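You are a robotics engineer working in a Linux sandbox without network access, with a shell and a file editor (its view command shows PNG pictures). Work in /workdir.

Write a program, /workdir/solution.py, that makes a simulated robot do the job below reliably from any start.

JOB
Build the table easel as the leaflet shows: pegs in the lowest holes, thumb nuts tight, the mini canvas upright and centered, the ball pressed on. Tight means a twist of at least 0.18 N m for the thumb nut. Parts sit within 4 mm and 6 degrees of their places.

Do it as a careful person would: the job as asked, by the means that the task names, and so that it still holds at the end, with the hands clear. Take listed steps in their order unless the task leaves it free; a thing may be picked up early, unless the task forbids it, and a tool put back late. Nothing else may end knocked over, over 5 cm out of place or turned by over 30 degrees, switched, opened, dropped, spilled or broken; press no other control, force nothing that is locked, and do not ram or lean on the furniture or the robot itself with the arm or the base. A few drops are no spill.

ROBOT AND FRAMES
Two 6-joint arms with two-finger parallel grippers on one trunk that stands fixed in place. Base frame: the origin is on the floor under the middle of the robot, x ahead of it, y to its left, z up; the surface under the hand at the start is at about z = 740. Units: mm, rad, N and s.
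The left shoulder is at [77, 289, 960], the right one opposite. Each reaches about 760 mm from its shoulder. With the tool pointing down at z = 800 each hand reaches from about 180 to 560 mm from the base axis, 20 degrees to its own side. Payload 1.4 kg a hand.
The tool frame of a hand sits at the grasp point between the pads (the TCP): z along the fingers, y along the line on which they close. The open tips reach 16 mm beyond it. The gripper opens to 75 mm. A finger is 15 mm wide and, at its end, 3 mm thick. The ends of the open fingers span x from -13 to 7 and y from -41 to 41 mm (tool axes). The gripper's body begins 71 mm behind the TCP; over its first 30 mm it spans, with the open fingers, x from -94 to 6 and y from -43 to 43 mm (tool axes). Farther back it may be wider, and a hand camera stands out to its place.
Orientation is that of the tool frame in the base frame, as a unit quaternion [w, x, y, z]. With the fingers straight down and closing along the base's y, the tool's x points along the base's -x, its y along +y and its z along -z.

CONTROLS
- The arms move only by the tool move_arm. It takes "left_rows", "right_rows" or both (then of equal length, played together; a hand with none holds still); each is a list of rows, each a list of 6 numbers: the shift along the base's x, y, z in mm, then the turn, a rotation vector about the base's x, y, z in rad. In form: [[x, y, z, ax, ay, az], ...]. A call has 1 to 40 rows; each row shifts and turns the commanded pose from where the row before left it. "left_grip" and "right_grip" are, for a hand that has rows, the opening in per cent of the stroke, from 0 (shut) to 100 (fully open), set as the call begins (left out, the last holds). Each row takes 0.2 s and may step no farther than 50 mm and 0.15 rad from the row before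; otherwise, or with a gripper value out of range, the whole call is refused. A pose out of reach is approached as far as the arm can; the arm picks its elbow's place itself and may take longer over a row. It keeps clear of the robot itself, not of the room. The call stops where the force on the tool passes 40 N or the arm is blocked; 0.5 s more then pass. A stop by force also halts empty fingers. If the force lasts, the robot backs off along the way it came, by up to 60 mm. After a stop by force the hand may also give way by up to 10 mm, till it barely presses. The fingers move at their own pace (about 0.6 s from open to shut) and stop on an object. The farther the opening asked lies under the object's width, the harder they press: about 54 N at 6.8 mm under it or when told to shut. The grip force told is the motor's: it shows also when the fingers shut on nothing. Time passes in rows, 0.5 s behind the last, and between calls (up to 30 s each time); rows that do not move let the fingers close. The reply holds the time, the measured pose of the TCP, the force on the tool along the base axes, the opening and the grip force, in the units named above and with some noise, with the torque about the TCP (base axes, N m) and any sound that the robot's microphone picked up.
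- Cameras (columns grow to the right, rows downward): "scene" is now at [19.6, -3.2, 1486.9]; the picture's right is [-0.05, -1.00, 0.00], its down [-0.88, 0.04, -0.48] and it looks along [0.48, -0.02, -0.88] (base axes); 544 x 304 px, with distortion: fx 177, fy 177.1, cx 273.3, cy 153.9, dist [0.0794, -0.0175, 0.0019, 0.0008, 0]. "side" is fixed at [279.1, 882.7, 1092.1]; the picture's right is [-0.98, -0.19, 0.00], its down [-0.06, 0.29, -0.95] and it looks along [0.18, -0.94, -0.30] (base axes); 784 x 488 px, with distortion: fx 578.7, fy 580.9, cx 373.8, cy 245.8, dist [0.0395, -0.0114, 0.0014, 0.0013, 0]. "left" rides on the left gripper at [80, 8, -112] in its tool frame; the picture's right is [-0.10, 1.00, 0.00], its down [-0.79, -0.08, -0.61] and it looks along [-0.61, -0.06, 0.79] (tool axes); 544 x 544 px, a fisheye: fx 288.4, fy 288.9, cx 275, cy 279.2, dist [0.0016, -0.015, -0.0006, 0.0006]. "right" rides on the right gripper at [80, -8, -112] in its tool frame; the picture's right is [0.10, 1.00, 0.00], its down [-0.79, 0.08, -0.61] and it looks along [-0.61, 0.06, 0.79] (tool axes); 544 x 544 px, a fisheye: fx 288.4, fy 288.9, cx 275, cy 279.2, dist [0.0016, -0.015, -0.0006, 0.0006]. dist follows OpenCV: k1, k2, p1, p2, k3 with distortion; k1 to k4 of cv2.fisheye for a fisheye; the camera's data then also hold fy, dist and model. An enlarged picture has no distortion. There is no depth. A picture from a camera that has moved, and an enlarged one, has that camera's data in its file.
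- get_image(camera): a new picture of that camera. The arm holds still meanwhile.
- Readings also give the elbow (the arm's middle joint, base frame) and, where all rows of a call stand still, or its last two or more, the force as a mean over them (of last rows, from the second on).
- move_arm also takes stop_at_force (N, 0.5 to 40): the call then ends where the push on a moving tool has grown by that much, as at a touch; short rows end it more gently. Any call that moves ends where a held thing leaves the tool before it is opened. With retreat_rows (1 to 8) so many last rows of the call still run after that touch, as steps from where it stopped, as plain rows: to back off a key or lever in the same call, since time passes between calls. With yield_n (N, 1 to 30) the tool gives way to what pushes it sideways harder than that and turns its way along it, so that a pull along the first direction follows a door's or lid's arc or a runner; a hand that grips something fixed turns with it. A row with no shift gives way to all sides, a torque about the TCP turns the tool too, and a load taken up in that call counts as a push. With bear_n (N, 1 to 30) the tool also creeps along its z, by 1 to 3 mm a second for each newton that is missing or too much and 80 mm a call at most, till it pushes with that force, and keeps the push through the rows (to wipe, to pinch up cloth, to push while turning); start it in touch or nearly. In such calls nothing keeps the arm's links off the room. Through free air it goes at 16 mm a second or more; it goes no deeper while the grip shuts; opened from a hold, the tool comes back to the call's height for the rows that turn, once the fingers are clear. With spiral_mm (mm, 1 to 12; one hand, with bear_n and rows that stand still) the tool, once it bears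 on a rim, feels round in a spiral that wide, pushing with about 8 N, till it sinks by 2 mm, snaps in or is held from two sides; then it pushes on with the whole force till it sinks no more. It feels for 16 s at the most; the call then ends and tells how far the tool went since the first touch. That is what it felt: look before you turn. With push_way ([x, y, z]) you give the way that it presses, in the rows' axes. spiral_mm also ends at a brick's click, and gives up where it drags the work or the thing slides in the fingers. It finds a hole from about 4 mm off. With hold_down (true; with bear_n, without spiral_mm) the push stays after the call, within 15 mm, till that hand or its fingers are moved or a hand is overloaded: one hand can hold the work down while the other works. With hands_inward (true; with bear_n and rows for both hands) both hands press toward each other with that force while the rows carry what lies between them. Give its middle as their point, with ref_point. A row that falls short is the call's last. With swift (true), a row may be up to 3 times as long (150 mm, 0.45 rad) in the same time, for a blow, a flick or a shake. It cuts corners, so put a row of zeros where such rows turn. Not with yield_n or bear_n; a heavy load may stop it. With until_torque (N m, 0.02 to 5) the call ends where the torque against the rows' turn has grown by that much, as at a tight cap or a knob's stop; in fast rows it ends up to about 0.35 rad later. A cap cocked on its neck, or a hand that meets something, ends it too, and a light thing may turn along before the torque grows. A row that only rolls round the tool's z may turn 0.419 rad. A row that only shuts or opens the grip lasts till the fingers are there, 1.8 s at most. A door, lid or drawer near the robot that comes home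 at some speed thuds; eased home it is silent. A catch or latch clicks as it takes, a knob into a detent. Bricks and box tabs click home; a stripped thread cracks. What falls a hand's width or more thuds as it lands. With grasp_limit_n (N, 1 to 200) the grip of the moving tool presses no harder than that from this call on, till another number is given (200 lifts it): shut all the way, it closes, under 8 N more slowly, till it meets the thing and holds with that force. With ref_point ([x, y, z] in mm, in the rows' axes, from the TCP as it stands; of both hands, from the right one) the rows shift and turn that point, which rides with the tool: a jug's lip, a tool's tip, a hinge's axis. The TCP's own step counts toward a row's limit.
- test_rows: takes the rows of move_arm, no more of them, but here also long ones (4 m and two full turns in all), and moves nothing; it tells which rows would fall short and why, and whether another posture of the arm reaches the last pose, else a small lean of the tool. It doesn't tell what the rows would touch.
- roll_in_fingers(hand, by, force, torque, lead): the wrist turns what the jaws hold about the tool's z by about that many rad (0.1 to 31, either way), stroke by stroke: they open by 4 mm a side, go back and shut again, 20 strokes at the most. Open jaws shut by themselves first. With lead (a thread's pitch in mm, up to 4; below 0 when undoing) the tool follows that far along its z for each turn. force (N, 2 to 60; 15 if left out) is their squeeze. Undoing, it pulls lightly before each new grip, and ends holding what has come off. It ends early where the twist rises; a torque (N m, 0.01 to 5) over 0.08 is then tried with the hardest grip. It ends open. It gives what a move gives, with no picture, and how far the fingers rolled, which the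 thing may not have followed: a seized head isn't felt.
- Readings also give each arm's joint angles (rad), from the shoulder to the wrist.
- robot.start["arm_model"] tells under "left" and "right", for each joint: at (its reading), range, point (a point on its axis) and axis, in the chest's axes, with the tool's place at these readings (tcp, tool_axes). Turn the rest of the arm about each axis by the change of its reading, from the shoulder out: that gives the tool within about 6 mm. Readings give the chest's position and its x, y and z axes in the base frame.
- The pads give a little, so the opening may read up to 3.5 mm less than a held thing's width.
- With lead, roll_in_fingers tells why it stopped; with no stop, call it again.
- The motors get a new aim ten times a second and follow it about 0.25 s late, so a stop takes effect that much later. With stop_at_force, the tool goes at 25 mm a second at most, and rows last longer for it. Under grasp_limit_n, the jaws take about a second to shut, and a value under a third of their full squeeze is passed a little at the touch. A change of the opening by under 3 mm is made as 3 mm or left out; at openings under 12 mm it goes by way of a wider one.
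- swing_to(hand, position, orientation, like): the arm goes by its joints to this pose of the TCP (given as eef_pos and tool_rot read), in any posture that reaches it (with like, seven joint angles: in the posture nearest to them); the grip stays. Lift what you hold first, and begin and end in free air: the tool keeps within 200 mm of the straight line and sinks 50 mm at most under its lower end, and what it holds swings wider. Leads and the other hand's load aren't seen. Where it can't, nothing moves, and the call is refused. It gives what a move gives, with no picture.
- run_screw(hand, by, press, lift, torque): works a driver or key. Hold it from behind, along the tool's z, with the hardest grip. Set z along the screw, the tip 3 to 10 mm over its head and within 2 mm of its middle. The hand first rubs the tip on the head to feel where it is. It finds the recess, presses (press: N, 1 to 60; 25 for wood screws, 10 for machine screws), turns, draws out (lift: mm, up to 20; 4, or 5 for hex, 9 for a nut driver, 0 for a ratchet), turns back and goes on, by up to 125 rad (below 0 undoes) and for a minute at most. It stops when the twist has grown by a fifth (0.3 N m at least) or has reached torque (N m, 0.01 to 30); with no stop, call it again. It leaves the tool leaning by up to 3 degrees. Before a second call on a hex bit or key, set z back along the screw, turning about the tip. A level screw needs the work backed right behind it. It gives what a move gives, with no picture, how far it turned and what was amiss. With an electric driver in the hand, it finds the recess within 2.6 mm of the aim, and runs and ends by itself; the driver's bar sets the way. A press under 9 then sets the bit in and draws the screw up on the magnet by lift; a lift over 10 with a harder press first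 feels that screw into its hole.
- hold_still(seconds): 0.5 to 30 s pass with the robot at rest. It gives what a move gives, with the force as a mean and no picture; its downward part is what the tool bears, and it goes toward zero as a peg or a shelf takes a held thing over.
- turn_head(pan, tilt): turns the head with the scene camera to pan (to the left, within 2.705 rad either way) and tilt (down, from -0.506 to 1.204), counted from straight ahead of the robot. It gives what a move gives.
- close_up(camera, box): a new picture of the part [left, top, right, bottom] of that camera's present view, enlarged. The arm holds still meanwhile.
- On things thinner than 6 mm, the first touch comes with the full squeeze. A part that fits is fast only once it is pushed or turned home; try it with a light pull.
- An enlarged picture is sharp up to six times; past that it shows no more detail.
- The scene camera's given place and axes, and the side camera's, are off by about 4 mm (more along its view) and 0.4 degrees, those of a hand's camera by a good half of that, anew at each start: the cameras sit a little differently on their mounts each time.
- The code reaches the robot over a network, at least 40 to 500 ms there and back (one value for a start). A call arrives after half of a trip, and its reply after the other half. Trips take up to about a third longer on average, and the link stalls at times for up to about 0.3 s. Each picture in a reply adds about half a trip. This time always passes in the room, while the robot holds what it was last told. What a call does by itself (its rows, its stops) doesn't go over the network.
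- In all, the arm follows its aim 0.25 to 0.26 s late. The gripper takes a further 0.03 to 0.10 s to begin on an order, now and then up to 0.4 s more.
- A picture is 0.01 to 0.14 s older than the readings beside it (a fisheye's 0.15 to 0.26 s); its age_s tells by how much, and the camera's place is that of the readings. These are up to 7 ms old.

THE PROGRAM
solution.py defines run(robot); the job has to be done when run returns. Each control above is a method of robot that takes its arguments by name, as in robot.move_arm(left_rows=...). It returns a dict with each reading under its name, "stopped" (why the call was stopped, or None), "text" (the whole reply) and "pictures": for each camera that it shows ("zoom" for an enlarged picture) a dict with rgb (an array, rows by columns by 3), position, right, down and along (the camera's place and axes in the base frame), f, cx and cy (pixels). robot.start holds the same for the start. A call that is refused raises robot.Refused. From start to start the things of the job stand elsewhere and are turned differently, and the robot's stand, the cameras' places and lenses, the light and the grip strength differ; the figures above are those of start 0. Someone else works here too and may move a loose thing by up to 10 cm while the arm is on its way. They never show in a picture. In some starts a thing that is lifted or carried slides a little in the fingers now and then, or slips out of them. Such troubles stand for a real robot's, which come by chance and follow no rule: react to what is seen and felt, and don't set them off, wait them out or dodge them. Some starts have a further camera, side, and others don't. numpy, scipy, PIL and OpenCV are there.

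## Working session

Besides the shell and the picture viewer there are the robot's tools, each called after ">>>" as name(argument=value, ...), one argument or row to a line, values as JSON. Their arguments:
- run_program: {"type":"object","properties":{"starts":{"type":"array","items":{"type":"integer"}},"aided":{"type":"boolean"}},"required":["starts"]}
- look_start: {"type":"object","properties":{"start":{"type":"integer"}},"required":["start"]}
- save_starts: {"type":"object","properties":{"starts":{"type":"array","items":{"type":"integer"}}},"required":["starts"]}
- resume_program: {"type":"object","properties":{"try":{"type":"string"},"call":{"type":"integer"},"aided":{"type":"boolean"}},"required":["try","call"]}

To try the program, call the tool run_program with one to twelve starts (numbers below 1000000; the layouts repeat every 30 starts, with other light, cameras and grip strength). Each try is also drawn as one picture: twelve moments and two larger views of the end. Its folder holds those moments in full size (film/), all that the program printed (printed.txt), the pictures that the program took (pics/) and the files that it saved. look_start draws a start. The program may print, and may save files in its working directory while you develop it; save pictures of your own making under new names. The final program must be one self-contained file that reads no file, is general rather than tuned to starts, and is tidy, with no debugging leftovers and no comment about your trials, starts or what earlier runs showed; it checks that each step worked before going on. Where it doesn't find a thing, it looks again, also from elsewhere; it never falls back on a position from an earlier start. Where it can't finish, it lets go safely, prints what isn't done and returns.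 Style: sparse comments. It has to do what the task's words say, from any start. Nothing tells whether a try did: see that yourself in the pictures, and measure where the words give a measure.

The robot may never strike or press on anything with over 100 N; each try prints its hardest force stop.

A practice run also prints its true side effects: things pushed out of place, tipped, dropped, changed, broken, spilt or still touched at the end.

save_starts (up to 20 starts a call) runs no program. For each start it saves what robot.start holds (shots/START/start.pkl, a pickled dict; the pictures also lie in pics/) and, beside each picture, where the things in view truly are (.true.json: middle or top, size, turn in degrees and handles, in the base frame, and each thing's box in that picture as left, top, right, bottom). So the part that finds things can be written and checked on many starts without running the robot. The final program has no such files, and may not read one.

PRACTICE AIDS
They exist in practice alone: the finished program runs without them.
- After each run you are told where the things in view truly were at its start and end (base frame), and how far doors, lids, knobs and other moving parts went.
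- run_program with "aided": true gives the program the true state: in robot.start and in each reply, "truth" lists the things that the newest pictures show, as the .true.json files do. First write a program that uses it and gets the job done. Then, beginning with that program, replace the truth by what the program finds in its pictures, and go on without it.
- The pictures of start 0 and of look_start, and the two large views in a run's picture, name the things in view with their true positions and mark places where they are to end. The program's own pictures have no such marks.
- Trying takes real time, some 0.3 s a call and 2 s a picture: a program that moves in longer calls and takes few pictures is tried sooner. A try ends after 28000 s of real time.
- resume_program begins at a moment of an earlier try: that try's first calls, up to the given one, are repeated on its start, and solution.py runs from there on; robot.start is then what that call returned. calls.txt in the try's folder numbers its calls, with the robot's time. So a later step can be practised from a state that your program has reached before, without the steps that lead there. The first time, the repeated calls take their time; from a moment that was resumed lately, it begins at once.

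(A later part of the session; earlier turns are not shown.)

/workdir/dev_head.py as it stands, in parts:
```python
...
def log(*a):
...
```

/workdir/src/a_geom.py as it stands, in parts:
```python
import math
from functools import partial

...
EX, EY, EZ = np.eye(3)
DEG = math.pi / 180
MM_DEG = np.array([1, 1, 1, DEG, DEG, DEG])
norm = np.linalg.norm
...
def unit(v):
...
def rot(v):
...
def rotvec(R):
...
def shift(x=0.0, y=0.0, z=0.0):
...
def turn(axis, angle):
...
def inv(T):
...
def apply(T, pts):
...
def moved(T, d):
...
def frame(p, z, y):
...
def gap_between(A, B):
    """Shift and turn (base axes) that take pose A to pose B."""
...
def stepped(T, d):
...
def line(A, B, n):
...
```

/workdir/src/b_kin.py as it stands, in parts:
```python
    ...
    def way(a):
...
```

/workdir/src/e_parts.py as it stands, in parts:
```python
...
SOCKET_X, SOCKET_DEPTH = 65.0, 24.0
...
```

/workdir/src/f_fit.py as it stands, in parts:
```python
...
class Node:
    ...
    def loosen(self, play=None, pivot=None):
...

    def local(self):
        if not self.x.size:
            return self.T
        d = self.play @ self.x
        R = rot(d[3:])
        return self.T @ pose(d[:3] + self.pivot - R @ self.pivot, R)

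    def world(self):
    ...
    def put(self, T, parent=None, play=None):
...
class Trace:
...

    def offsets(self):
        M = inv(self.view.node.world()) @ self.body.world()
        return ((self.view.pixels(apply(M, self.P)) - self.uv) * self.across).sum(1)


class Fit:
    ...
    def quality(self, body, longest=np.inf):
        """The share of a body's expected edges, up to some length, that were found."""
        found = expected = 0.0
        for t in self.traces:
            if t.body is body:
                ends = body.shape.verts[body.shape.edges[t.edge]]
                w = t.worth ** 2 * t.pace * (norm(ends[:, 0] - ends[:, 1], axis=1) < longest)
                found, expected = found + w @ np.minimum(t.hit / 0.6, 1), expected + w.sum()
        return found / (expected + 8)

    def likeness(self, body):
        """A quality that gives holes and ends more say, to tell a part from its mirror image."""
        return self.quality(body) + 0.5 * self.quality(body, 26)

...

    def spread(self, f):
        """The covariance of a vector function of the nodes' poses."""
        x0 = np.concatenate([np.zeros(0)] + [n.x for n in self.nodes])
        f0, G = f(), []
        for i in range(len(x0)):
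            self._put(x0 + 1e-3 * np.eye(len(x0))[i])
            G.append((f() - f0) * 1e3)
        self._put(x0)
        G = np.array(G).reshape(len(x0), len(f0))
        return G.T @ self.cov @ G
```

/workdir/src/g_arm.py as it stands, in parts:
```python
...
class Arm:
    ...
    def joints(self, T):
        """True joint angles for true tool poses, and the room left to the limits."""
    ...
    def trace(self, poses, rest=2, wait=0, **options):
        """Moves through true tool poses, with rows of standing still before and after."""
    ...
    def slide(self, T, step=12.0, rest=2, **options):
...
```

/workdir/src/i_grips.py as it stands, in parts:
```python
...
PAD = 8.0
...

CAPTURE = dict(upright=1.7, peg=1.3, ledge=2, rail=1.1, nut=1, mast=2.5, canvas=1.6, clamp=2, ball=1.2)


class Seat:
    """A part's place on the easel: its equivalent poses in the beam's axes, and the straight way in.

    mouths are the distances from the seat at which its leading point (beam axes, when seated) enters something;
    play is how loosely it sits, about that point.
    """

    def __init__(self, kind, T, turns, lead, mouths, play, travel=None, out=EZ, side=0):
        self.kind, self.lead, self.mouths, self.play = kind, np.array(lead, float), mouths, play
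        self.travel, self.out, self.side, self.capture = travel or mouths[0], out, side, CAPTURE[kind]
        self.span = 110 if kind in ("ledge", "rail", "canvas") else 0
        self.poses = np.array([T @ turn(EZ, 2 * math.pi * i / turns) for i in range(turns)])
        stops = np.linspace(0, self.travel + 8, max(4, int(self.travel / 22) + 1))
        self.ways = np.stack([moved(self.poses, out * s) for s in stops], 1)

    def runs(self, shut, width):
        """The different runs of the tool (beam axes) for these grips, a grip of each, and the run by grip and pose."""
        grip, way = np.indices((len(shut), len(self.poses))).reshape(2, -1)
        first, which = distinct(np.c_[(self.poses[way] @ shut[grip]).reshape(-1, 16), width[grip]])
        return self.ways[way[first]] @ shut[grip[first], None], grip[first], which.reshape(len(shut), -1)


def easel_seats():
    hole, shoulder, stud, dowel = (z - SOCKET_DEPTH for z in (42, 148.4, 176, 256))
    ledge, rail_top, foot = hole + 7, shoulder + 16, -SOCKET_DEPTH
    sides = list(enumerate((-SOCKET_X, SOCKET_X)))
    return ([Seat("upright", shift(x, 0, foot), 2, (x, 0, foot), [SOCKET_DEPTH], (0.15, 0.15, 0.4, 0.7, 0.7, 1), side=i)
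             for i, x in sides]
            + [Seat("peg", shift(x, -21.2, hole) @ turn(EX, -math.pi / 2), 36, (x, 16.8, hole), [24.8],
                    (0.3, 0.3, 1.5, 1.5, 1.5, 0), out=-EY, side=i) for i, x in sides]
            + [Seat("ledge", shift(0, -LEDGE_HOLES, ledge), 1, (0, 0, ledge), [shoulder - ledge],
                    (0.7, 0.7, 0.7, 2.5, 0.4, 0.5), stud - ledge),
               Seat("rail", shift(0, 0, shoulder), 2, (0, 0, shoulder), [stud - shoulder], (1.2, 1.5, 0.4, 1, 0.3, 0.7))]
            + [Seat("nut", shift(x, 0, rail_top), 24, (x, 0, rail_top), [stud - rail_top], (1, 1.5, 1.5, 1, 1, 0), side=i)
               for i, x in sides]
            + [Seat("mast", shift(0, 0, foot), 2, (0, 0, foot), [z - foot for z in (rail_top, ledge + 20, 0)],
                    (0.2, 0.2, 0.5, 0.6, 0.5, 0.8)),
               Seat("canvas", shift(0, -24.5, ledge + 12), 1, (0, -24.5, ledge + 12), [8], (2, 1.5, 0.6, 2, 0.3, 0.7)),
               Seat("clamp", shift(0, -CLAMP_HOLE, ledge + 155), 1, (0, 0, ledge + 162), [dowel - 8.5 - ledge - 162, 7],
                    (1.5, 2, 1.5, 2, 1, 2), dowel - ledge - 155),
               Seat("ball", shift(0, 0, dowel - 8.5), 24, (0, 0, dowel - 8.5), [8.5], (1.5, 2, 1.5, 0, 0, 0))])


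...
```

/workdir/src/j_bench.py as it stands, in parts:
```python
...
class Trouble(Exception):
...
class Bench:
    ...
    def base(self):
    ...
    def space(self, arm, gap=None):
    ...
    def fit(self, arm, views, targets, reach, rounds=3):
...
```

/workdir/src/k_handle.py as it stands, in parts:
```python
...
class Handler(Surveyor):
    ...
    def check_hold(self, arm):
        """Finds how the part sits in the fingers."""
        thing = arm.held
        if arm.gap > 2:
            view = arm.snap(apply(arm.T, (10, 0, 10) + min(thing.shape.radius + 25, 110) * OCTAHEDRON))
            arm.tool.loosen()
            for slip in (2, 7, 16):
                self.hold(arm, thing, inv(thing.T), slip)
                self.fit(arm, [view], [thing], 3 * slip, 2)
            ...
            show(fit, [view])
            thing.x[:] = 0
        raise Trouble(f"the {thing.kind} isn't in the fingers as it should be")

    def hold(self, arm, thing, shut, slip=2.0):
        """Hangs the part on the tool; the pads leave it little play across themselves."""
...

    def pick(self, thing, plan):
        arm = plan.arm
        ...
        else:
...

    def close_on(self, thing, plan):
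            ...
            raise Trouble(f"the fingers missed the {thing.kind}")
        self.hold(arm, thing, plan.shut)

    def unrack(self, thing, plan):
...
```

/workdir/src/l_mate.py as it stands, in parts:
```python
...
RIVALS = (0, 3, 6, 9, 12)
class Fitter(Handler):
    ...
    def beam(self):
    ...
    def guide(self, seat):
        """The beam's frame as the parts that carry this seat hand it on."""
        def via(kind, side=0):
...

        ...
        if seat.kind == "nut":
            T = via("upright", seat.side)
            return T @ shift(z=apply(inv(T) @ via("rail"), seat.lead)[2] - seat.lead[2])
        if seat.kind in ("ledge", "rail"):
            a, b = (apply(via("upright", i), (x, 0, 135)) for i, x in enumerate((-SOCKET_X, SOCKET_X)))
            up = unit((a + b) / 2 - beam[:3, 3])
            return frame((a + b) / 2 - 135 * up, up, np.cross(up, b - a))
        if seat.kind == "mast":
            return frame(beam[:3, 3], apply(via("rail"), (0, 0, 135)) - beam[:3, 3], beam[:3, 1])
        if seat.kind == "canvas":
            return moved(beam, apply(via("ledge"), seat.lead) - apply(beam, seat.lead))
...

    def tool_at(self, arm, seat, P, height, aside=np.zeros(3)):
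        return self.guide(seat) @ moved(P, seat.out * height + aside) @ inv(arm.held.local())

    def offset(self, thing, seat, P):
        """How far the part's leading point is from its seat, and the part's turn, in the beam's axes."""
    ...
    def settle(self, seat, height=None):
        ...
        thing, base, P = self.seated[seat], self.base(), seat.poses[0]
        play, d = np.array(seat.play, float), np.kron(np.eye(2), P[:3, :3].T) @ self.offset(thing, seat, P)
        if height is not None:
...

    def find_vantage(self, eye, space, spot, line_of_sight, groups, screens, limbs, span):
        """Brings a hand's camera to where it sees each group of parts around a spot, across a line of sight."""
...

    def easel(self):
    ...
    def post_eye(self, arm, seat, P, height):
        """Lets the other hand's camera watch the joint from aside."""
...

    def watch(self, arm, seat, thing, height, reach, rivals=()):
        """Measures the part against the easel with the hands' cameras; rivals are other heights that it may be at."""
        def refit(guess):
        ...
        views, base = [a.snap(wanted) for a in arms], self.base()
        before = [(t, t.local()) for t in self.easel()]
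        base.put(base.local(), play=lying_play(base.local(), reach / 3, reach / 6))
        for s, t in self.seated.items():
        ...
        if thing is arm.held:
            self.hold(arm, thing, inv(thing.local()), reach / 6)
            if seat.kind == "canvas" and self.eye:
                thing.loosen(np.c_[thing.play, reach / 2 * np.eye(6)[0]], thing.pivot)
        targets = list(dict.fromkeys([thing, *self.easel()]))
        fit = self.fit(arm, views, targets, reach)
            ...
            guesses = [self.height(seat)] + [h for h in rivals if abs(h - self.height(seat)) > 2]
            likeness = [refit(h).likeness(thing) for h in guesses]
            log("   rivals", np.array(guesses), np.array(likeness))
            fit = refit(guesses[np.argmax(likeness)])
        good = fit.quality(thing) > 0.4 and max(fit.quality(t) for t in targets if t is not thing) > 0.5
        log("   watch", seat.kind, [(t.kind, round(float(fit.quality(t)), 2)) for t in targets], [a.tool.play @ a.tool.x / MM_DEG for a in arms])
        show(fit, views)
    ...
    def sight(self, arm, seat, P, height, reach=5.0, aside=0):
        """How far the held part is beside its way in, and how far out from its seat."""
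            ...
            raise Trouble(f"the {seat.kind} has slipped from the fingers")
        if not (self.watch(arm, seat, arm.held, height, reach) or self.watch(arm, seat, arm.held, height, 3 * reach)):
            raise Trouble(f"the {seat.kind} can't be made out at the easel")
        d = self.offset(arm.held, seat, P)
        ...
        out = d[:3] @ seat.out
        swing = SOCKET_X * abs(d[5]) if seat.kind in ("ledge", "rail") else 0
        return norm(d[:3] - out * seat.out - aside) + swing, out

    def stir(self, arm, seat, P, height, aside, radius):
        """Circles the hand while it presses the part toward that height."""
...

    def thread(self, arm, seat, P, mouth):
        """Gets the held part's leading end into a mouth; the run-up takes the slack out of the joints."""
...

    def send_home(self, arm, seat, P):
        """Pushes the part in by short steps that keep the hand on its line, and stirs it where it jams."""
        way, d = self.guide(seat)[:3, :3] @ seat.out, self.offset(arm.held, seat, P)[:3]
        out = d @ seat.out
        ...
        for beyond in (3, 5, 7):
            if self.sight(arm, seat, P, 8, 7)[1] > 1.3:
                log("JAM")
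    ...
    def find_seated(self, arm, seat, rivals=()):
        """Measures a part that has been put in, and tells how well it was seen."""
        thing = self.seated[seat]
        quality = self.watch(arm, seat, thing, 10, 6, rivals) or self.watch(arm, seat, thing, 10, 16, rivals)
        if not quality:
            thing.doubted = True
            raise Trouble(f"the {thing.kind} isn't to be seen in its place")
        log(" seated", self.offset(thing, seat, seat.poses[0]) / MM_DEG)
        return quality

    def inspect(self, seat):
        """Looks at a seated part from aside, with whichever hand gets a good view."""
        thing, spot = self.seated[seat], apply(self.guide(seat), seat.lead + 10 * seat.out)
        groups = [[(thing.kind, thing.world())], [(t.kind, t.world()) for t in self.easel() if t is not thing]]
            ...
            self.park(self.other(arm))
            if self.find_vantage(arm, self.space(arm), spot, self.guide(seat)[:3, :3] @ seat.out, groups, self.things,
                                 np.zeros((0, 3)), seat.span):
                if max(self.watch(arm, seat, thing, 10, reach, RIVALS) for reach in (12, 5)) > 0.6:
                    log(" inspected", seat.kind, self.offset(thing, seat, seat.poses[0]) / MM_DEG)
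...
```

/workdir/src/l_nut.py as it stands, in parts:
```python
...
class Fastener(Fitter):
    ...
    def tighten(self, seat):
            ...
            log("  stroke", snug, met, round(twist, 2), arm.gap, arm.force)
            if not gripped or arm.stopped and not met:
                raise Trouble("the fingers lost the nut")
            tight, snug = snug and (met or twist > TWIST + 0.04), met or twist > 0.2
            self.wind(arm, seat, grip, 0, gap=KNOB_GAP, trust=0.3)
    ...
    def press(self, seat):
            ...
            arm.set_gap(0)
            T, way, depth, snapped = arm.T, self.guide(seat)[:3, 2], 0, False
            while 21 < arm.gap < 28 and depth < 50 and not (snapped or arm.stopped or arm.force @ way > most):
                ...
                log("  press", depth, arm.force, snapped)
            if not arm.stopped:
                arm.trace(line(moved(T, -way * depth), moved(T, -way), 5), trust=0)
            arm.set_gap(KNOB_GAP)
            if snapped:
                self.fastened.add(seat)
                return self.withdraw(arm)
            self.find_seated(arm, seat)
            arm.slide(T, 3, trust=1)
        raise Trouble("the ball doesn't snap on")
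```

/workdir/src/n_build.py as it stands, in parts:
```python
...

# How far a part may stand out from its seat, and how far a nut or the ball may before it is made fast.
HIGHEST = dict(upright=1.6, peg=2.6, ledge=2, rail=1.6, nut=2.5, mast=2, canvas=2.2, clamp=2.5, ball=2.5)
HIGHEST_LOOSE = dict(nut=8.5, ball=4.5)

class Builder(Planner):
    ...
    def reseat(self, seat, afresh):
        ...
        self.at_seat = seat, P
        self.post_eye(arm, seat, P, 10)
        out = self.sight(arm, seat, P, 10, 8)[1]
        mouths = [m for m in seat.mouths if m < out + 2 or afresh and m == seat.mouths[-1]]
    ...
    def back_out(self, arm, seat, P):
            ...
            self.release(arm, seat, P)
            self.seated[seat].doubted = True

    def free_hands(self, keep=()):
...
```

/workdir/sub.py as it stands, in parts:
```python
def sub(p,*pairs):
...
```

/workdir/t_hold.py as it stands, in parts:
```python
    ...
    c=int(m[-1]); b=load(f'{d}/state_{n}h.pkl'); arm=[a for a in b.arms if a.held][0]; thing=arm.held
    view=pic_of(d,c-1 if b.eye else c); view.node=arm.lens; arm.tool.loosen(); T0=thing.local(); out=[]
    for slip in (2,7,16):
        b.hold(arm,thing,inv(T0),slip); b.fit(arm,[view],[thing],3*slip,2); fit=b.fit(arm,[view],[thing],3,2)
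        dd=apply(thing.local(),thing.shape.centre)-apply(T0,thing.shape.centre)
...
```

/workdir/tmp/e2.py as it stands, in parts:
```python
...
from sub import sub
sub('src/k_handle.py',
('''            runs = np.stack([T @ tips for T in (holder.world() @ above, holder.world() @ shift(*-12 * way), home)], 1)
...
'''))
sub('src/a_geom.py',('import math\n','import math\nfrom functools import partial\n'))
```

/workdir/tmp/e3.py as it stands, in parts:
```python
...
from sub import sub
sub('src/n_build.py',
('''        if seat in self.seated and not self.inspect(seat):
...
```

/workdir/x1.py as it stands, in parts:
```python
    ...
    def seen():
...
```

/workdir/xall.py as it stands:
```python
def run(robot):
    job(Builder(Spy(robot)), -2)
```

```bash
cd /workdir && cp -r src old/src_1000 && cat sub.py && cat > e1.py <<'EOF'
from sub import sub
sub('src/f_fit.py',
 ('''    def local(self):
        if not self.x.size:''', '''    def start_at(self, T):
        """Moves the node as near to the local pose T as its play allows."""
        D = inv(self.T) @ T
        d = np.r_[apply(D, self.pivot) - self.pivot, rotvec(D[:3, :3])]
        self.x = np.clip(np.linalg.lstsq(self.play / MM_DEG[:, None], d / MM_DEG, rcond=None)[0], -3, 3)

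    def local(self):
        if not self.x.size:'''),
 ('''    def offsets(self):''', '''    def tally(self, longest=np.inf):
        """How much of the edges, up to some length, was found and how much was expected."""
        ends = self.body.shape.verts[self.body.shape.edges[self.edge]]
        w = self.worth ** 2 * self.pace * (norm(ends[:, 0] - ends[:, 1], axis=1) < longest)
        return np.array([w @ np.minimum(self.hit / 0.6, 1), w.sum()])

    def offsets(self):'''),
 (('''        """The share of a body's expected edges, up to some length''', '''    def likeness('''),
  '''        found, expected = sum((t.tally(longest) for t in self.traces if t.body is body), np.zeros(2))
        return found / (expected + 8)

    def support(self, body):
        """The share of a body's edges that were found in the view that agrees least."""
        return min((np.divide(*t.tally() + 15) for t in self.traces if t.body is body), default=0)

'''),
 (('''
    def spread(self, f):''', None), ''),
)
sub('src/k_handle.py',
 ('''            arm.tool.loosen()
            for slip in (2, 7, 16):
                self.hold(arm, thing, inv(thing.T), slip)''', '''            arm.tool.loosen()
            for slip in (2, 7, 16):
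                self.hold(arm, before, slip)'''),
 ('''        thing = arm.held
        if arm.gap > 2:''', '''        thing, before = arm.held, arm.held.local()
        if arm.gap > 2:'''),
 ('''            thing.x[:] = 0
        raise Trouble(f"the {thing.kind} isn't in the fingers''', '''            thing.put(before, arm.tool)
        raise Trouble(f"the {thing.kind} isn't in the fingers'''),
 (('''    def hold(self''', '''    def pick('''),
  '''    def hold(self, arm, seen, slip=2.0, lengthwise=0.0):
        """Hangs the held part on the tool near where it was seen: it may slide between the pads but hardly tip."""
        thing, pad = arm.held, shift(z=PAD)
        slid = gap_between(pad, seen @ thing.grip @ pad) * (1, 0, 1, 0, 1, 0)
        shut = thing.grip @ pad @ inv(stepped(pad, slid))
        play = np.kron(np.eye(2), shut[:3, :3]) * (slip, 0.4, slip, 1.2, 1.5 * slip, 1.2) * MM_DEG
        play = np.c_[play, lengthwise * np.eye(6)[0]]
        thing.put(inv(shut), arm.tool).loosen(play, apply(shut, (0, 0, PAD))).start_at(seen)

'''),
 ('''        self.hold(arm, thing, plan.shut)
''', '''        arm.held, thing.grip = thing.put(inv(plan.shut), arm.tool), plan.shut
'''),
)
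sub('src/i_grips.py',
 ('''CAPTURE = dict(upright=1.7, peg=1.3, ledge=2, rail=1.1, nut=1, mast=2.5, canvas=1.6, clamp=2, ball=1.2)
''', '''# How far beside its mouth a part still goes in, and how far it may stand out once it is home.
CAPTURE = dict(upright=1.7, peg=1.3, ledge=2, rail=1.1, nut=1, mast=2.5, canvas=1.6, clamp=2, ball=1.2)
HIGHEST = dict(upright=1.6, peg=1.9, ledge=2, rail=1.6, nut=2.5, mast=2, canvas=2.2, clamp=2.5, ball=2.5)
'''),
 ('''    play is how loosely it sits, about that point.''', '''    play is how loosely it sits, about that point; tell is how far from there a camera best sees whether it is home.'''),
 ('''        self.span = 110 if kind in ("ledge", "rail", "canvas") else 0
''', '''        self.span, self.tell = 110 if kind in ("ledge", "rail", "canvas") else 0, 230 if kind == "mast" else 10
'''),
 ('''shift(0, -24.5, ledge + 12), 1, (0, -24.5, ledge + 12)''', '''shift(0, -25.7, ledge + 12), 1, (0, -25.7, ledge + 12)'''),
)
sub('src/n_build.py',
 (('''# How far a part may stand out from its seat, and''', '''HIGHEST_LOOSE ='''), '''# How far a nut or the ball may stand out before it is made fast.
'''),
 ('''        self.post_eye(arm, seat, P, 10)
        out = self.sight(arm, seat, P, 10, 8)[1]''', '''        self.post_eye(arm, seat, P, 10)
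        out = self.sight(arm, seat, P, seat.tell, 8)[1]'''),
)
sub('src/a_geom.py', ('import math\n', 'import copy\nimport math\n'))
sub('src/l_mate.py',
 (('''            T = via("upright", seat.side)
            return T @ shift(z=''', '''        if seat.kind == "mast":'''),
  '''            T = via("upright", seat.side)
            to_hole = apply(inv(T) @ via("rail"), seat.lead) - seat.lead
            return T @ shift(*to_hole - np.clip(to_hole, -0.6, 0.6) * (1, 1, 0))
        if seat.kind in ("ledge", "rail"):
            z = seat.lead[2] + seat.mouths[0]
            a, b = (apply(via("upright", i), (x, 0, z)) for i, x in enumerate((-SOCKET_X, SOCKET_X)))
            up, splay = unit((a + b) / 2 - beam[:3, 3]), norm(b - a) / 2 - SOCKET_X
            return frame((a + b) / 2 - z * up, up, np.cross(up, b - a)) @ shift(np.sign(seat.lead[0]) * splay)
'''),
 (('''        play, d = np.array(seat.play, float)''', '''    def find_vantage('''),
  '''        play, seen = np.array(seat.play, float), inv(base.world()) @ thing.world()
        if height is not None:
            play[2] = 3
        thing.put(inv(base.world()) @ self.guide(seat) @ moved(P, seat.out * (height or 0)), base)
        thing.loosen(play, apply(inv(P), seat.lead)).start_at(seen)
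        thing.x[2] *= height is None

'''),
 ('''    def watch(self, arm, seat, thing, height, reach, rivals=()):''', '''    def watch(self, arm, seat, thing, height, reach, rivals=(), support=0.45):'''),
 ('''        before = [(t, t.local()) for t in self.easel()]
''', '''        before = [(t, t.local()) for t in (thing, *self.easel())]
'''),
 (('''            self.hold(arm, thing, inv(thing.local()), reach / 6)''', '''        targets = list('''),
  '''            self.hold(arm, thing.local(), reach / 6, reach / 2 if seat.kind == "canvas" and self.eye else 0)
'''),
 ('''            likeness = [refit(h).likeness(thing) for h in guesses]
''', '''            likeness = [refit(h).likeness(thing) + 0.04 * (h == guesses[0]) for h in guesses]
'''),
 ('''        log("   watch", seat.kind, [''', '''        good = good and fit.support(thing) > support
        log("   watch", seat.kind, round(fit.support(thing), 2), ['''),
 ('''        if not (self.watch(arm, seat, arm.held, height, reach) or self.watch(arm, seat, arm.held, height, 3 * reach)):
''', '''        watch = partial(self.watch, arm, seat, arm.held, height)
        if not (watch(reach) or watch(3 * reach, support=0)):
'''),
 ('''if seat.kind in ("ledge", "rail") else 0
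        return norm(d''', '''if seat.kind == "ledge" else 0
        return norm(d'''),
 (('''    def thread(self''', '''    def send_home('''),
  '''    def stages(self, arm, seat, P):
        """The leading points that go in one after the other; the rail comes tilted and meets one stud at a time."""
        def tilted(x, angle):
            end = copy.copy(seat)
            end.lead = seat.lead + x * EX
            return end, shift(*end.lead) @ turn(EY, angle) @ shift(*-end.lead) @ P

        if seat.kind != "rail":
            return [(seat, P)]
        ways = [[tilted(x, k * 5 * DEG) for x in (k * SOCKET_X, -k * SOCKET_X)] for k in (-1, 1)]
        return max(ways, key=lambda way: arm.joints(self.tool_at(arm, *way[0], seat.travel))[1])

    def enter(self, arm, seat, P, mouth, aside):
        """Lines the leading point up just before a mouth, moves on, and tells whether it went in."""
        arm.slide(self.tool_at(arm, seat, P, mouth + 4.5, aside), 5, 1, trust=0.6, stop_at_force=22)
        for height in (3, 2.2, 1.5):
            if self.sight(arm, seat, P, mouth, 5, aside)[0] < seat.capture * (1.2 - height / 5):
                break
            arm.slide(self.tool_at(arm, seat, P, mouth + height, aside), 5, 1, trust=0.6)
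        arm.slide(self.tool_at(arm, seat, P, mouth - 4, aside), 3, 1, trust=0.5, pushing=self.way_out(seat))
        if self.sight(arm, seat, P, mouth, 7)[1] < mouth - 2:
            return True
        log("STIR")
        self.stir(arm, seat, P, mouth - 5, aside, seat.capture + 1.5)
        return self.sight(arm, seat, P, mouth, 7)[1] < mouth - 2

    def thread(self, arm, seat, P, mouth):
        """Gets the held part's leading end into a mouth; the run-up takes the slack out of the joints."""
        stages = self.stages(arm, seat, P)
        for attempt in range(5):
            aside = rot(seat.out * 2.1 * attempt) @ EX * 0.9 * seat.capture * (attempt > 1)
            for height in (12, 8):
                arm.slide(self.tool_at(arm, *stages[0], mouth + height, aside), 5, 1, trust=0.6, stop_at_force=22)
                if arm.stopped and self.sight(arm, *stages[0], mouth, 7)[1] > mouth + height + 10:
                    raise Trouble(f"the {seat.kind} sticks on its way")
            if all(self.enter(arm, *stage, mouth, aside) for stage in stages):
                return
            log("MISS")
            arm.slide(self.tool_at(arm, *stages[0], mouth + 17), 5, 0, trust=0)
        raise Trouble(f"the {seat.kind} doesn't go in")

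'''),
 ('''    def tool_at(self''', '''    def way_out(self, seat):
        return self.guide(seat)[:3, :3] @ seat.out

    def tool_at(self'''),
 ('''        way, d = self.guide(seat)[:3, :3] @ seat.out, self.offset''', '''        way, d = self.way_out(seat), self.offset'''),
 ('''            if self.sight(arm, seat, P, 8, 7)[1] > 1.3:''', '''            if self.sight(arm, seat, P, seat.tell, 7)[1] > HIGHEST[seat.kind] - 0.4:'''),
 ('''        quality = self.watch(arm, seat, thing, 10, 6, rivals) or self.watch(arm, seat, thing, 10, 16, rivals)
        if not quality:
''', '''        watch = partial(self.watch, arm, seat, thing, seat.tell, rivals=rivals)
        if not (watch(6) or watch(16, support=0)):
'''),
 ('''        """Measures a part that has been put in, and tells how well it was seen."""
''', ''),
 ('''        return quality

''', '''
'''),
 ('''seat.lead + 10 * seat.out)''', '''seat.lead + seat.tell * seat.out)'''),
 ('''            if self.find_vantage(arm, self.space(arm), spot, self.guide(seat)[:3, :3] @ seat.out, groups, self.things,
                                 np.zeros((0, 3)), seat.span):
                if max(self.watch(arm, seat, thing, 10, reach, RIVALS)''', '''            if self.find_vantage(arm, self.space(arm), spot, self.way_out(seat), groups, self.things, np.zeros((0, 3)),
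                                 seat.span):
                if max(self.watch(arm, seat, thing, seat.tell, reach, RIVALS)'''),
)
sub('src/n_build.py', ('''self.guide(seat)[:3, :3] @ seat.out, self.offset(arm.held''', '''self.way_out(seat), self.offset(arm.held'''))
sub('src/l_nut.py', ('''arm.T, self.guide(seat)[:3, 2], 0, False''', '''arm.T, self.way_out(seat), 0, False'''),
 ('''            if not arm.stopped:
                arm.trace(line(moved(T, -way * depth), moved(T, -way), 5), trust=0)
''', '''            if not arm.stopped:
                arm.trace(line(moved(T, -way * depth), moved(T, -way), 5), trust=0)
            if snapped:
                lean = apply(self.guide(seat), seat.lead) - apply(self.beam(), seat.lead)
                log("  LEAN", self.beam()[:3, :3].T @ lean)
                arm.slide(moved(T, -way - lean + (lean @ way) * way), 2, trust=0)
'''))
EOF
python e1.py && grep -n "spread(" src/*.py; grep -n "find_seated" src/*.py; ./build.sh x10.py xall.py; cat off.py; cat t_hold.py
```

```text
def sub(p,*pairs):
    s=open(p).read()
    for a,b in pairs:
        if isinstance(a,tuple):
            assert s.count(a[0])==1,(p,a[0],s.count(a[0]))
            i=s.index(a[0]); j=s.index(a[1],i+1) if a[1] else len(s)
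            s=s[:i]+b+s[j:]
        else:
            assert s.count(a)==1,(p,a,s.count(a))
            s=s.replace(a,b)
    open(p,'w').write(s)
src/l_mate.py:230:    def find_seated(self, arm, seat, rivals=()):
src/l_nut.py:41:            self.find_seated(arm, seat)
src/l_nut.py:69:                self.find_seated(arm, seat, RIVALS[:3] if tight else ())
src/l_nut.py:95:            self.find_seated(arm, seat)
src/n_build.py:50:        self.find_seated(arm, seat, RIVALS)
src/n_build.py:72:            self.find_seated(arm, seat)
2708 solution.py
exec(open('/workdir/fake.py').read())
from PIL import Image
class Null:
    calls=0
    class Refused(Exception): pass
def save(*a,**k): pass
def load(path):
    class U(pickle.Unpickler):
        def persistent_load(self, p):
            return Null() if p[0] == 'robot' else globals()[p[1]] if p[0] == 'class' else SHAPES[p[1]] if p[0] == 'shape' else SEATS[p[1]]
    b, calls, more = U(open('/workdir/runs/' + path, 'rb')).load()
    return b
def pic_of(d,call):
    calls=[l.split() for l in open(f'/workdir/runs/{d}/calls.txt')]
    pc=[int(c[0]) for c in calls if c[3] in('close_up','get_image')]
    pics=sorted([p for p in glob.glob(f'/workdir/runs/{d}/pics/*.png') if not p.split('/')[-1].startswith('000_')],key=lambda p:int(p.split('/')[-1].split('_')[0]))
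    p=dict(zip(pc[len(pc)-len(pics):],pics))[call]
    j=json.load(open(p[:-4]+'.json')); j['rgb']=np.array(Image.open(p).convert('RGB'))
    return View(j)
def write(*ims): cv2.imwrite('/workdir/tmp/a.png',np.hstack(ims)[...,::-1])
exec(open('/workdir/off.py').read())
import re
for n in map(int,sys.argv[1:]):
  for d in sorted(glob.glob('runs/036_*')):
    d=d[5:]; L=open(f'runs/{d}/log.txt').read()
    m=re.findall(rf'SAVED {n}h call (\d+)',L)
    if not m: continue
    c=int(m[-1]); b=load(f'{d}/state_{n}h.pkl'); arm=[a for a in b.arms if a.held][0]; thing=arm.held
    view=pic_of(d,c-1 if b.eye else c); view.node=arm.lens; arm.tool.loosen(); T0=thing.local(); out=[]
    for slip in (2,7,16):
        b.hold(arm,thing,inv(T0),slip); b.fit(arm,[view],[thing],3*slip,2); fit=b.fit(arm,[view],[thing],3,2)
        dd=apply(thing.local(),thing.shape.centre)-apply(T0,thing.shape.centre)
        out.append(f'{fit.quality(thing):.2f} [{dd[0]:5.1f} {dd[2]:5.1f}]')
    print(d[4:].ljust(8),thing.kind,*out)
```

```bash
cd /workdir && cat > e2.py <<'EOF'
from sub import sub
sub('src/l_nut.py',
 ('''            if not gripped or arm.stopped and not met:
                raise''', '''            if not gripped or arm.stopped and not met:
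                self.seated[seat].doubted = True
                raise'''),
 ('''        raise Trouble("the ball doesn't snap on")''', '''        self.seated[seat].doubted = True
        raise Trouble("the ball doesn't snap on")'''))
EOF
python e2.py && ./build.sh x10.py xall.py; cat summ.sh part.sh
```

```text
2710 solution.py
#!/bin/bash
# summ.sh NNN : one short block per start
cd /workdir; for d in runs/$1_*; do echo "== $d miss $(grep -c ^MISS $d/log.txt) stir $(grep -c ^STIR $d/log.txt) jam $(grep -c ^JAM $d/log.txt) staged $(grep -c ^put $d/log.txt) calls $(wc -l < $d/calls.txt) last $(grep ^CLOCK $d/log.txt | tail -1 | cut -d" " -f2-5)"; grep -n -e ^TROUBLE -e ^RESEAT -e ^DONE -e Error -e 'left the tool' -e 'thud' $d/log.txt | cut -c1-110 | head -${2:-8}; grep ^VERDICT $d/log.txt; done
#!/bin/bash
# part.sh dir n [from [count]] : log of step n, short
cd /workdir; a=$(grep -n "^CLOCK $(($2-1)) " runs/$1/log.txt | cut -d: -f1); z=$(grep -n "^CLOCK $2 " runs/$1/log.txt | cut -d: -f1); z=${z:-99999}
./seg.sh $1 $((a+1)) $z | sed -e 's/watch [a-z]* \[[a-z]* \([0-9.]*\).*/q\1/' -e 's/\([0-9]\.[0-9]\)[0-9]/\1/g' -e 's/ sight / /' -e 's/\[\[.*//' | awk '/^(w[0-9]*)? q/{q=$NF;next}{print $0, q; q=""}' | grep -v -e '^stand' | cut -c1-120 | tail -n +${3:-1} | head -${4:-60}
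```

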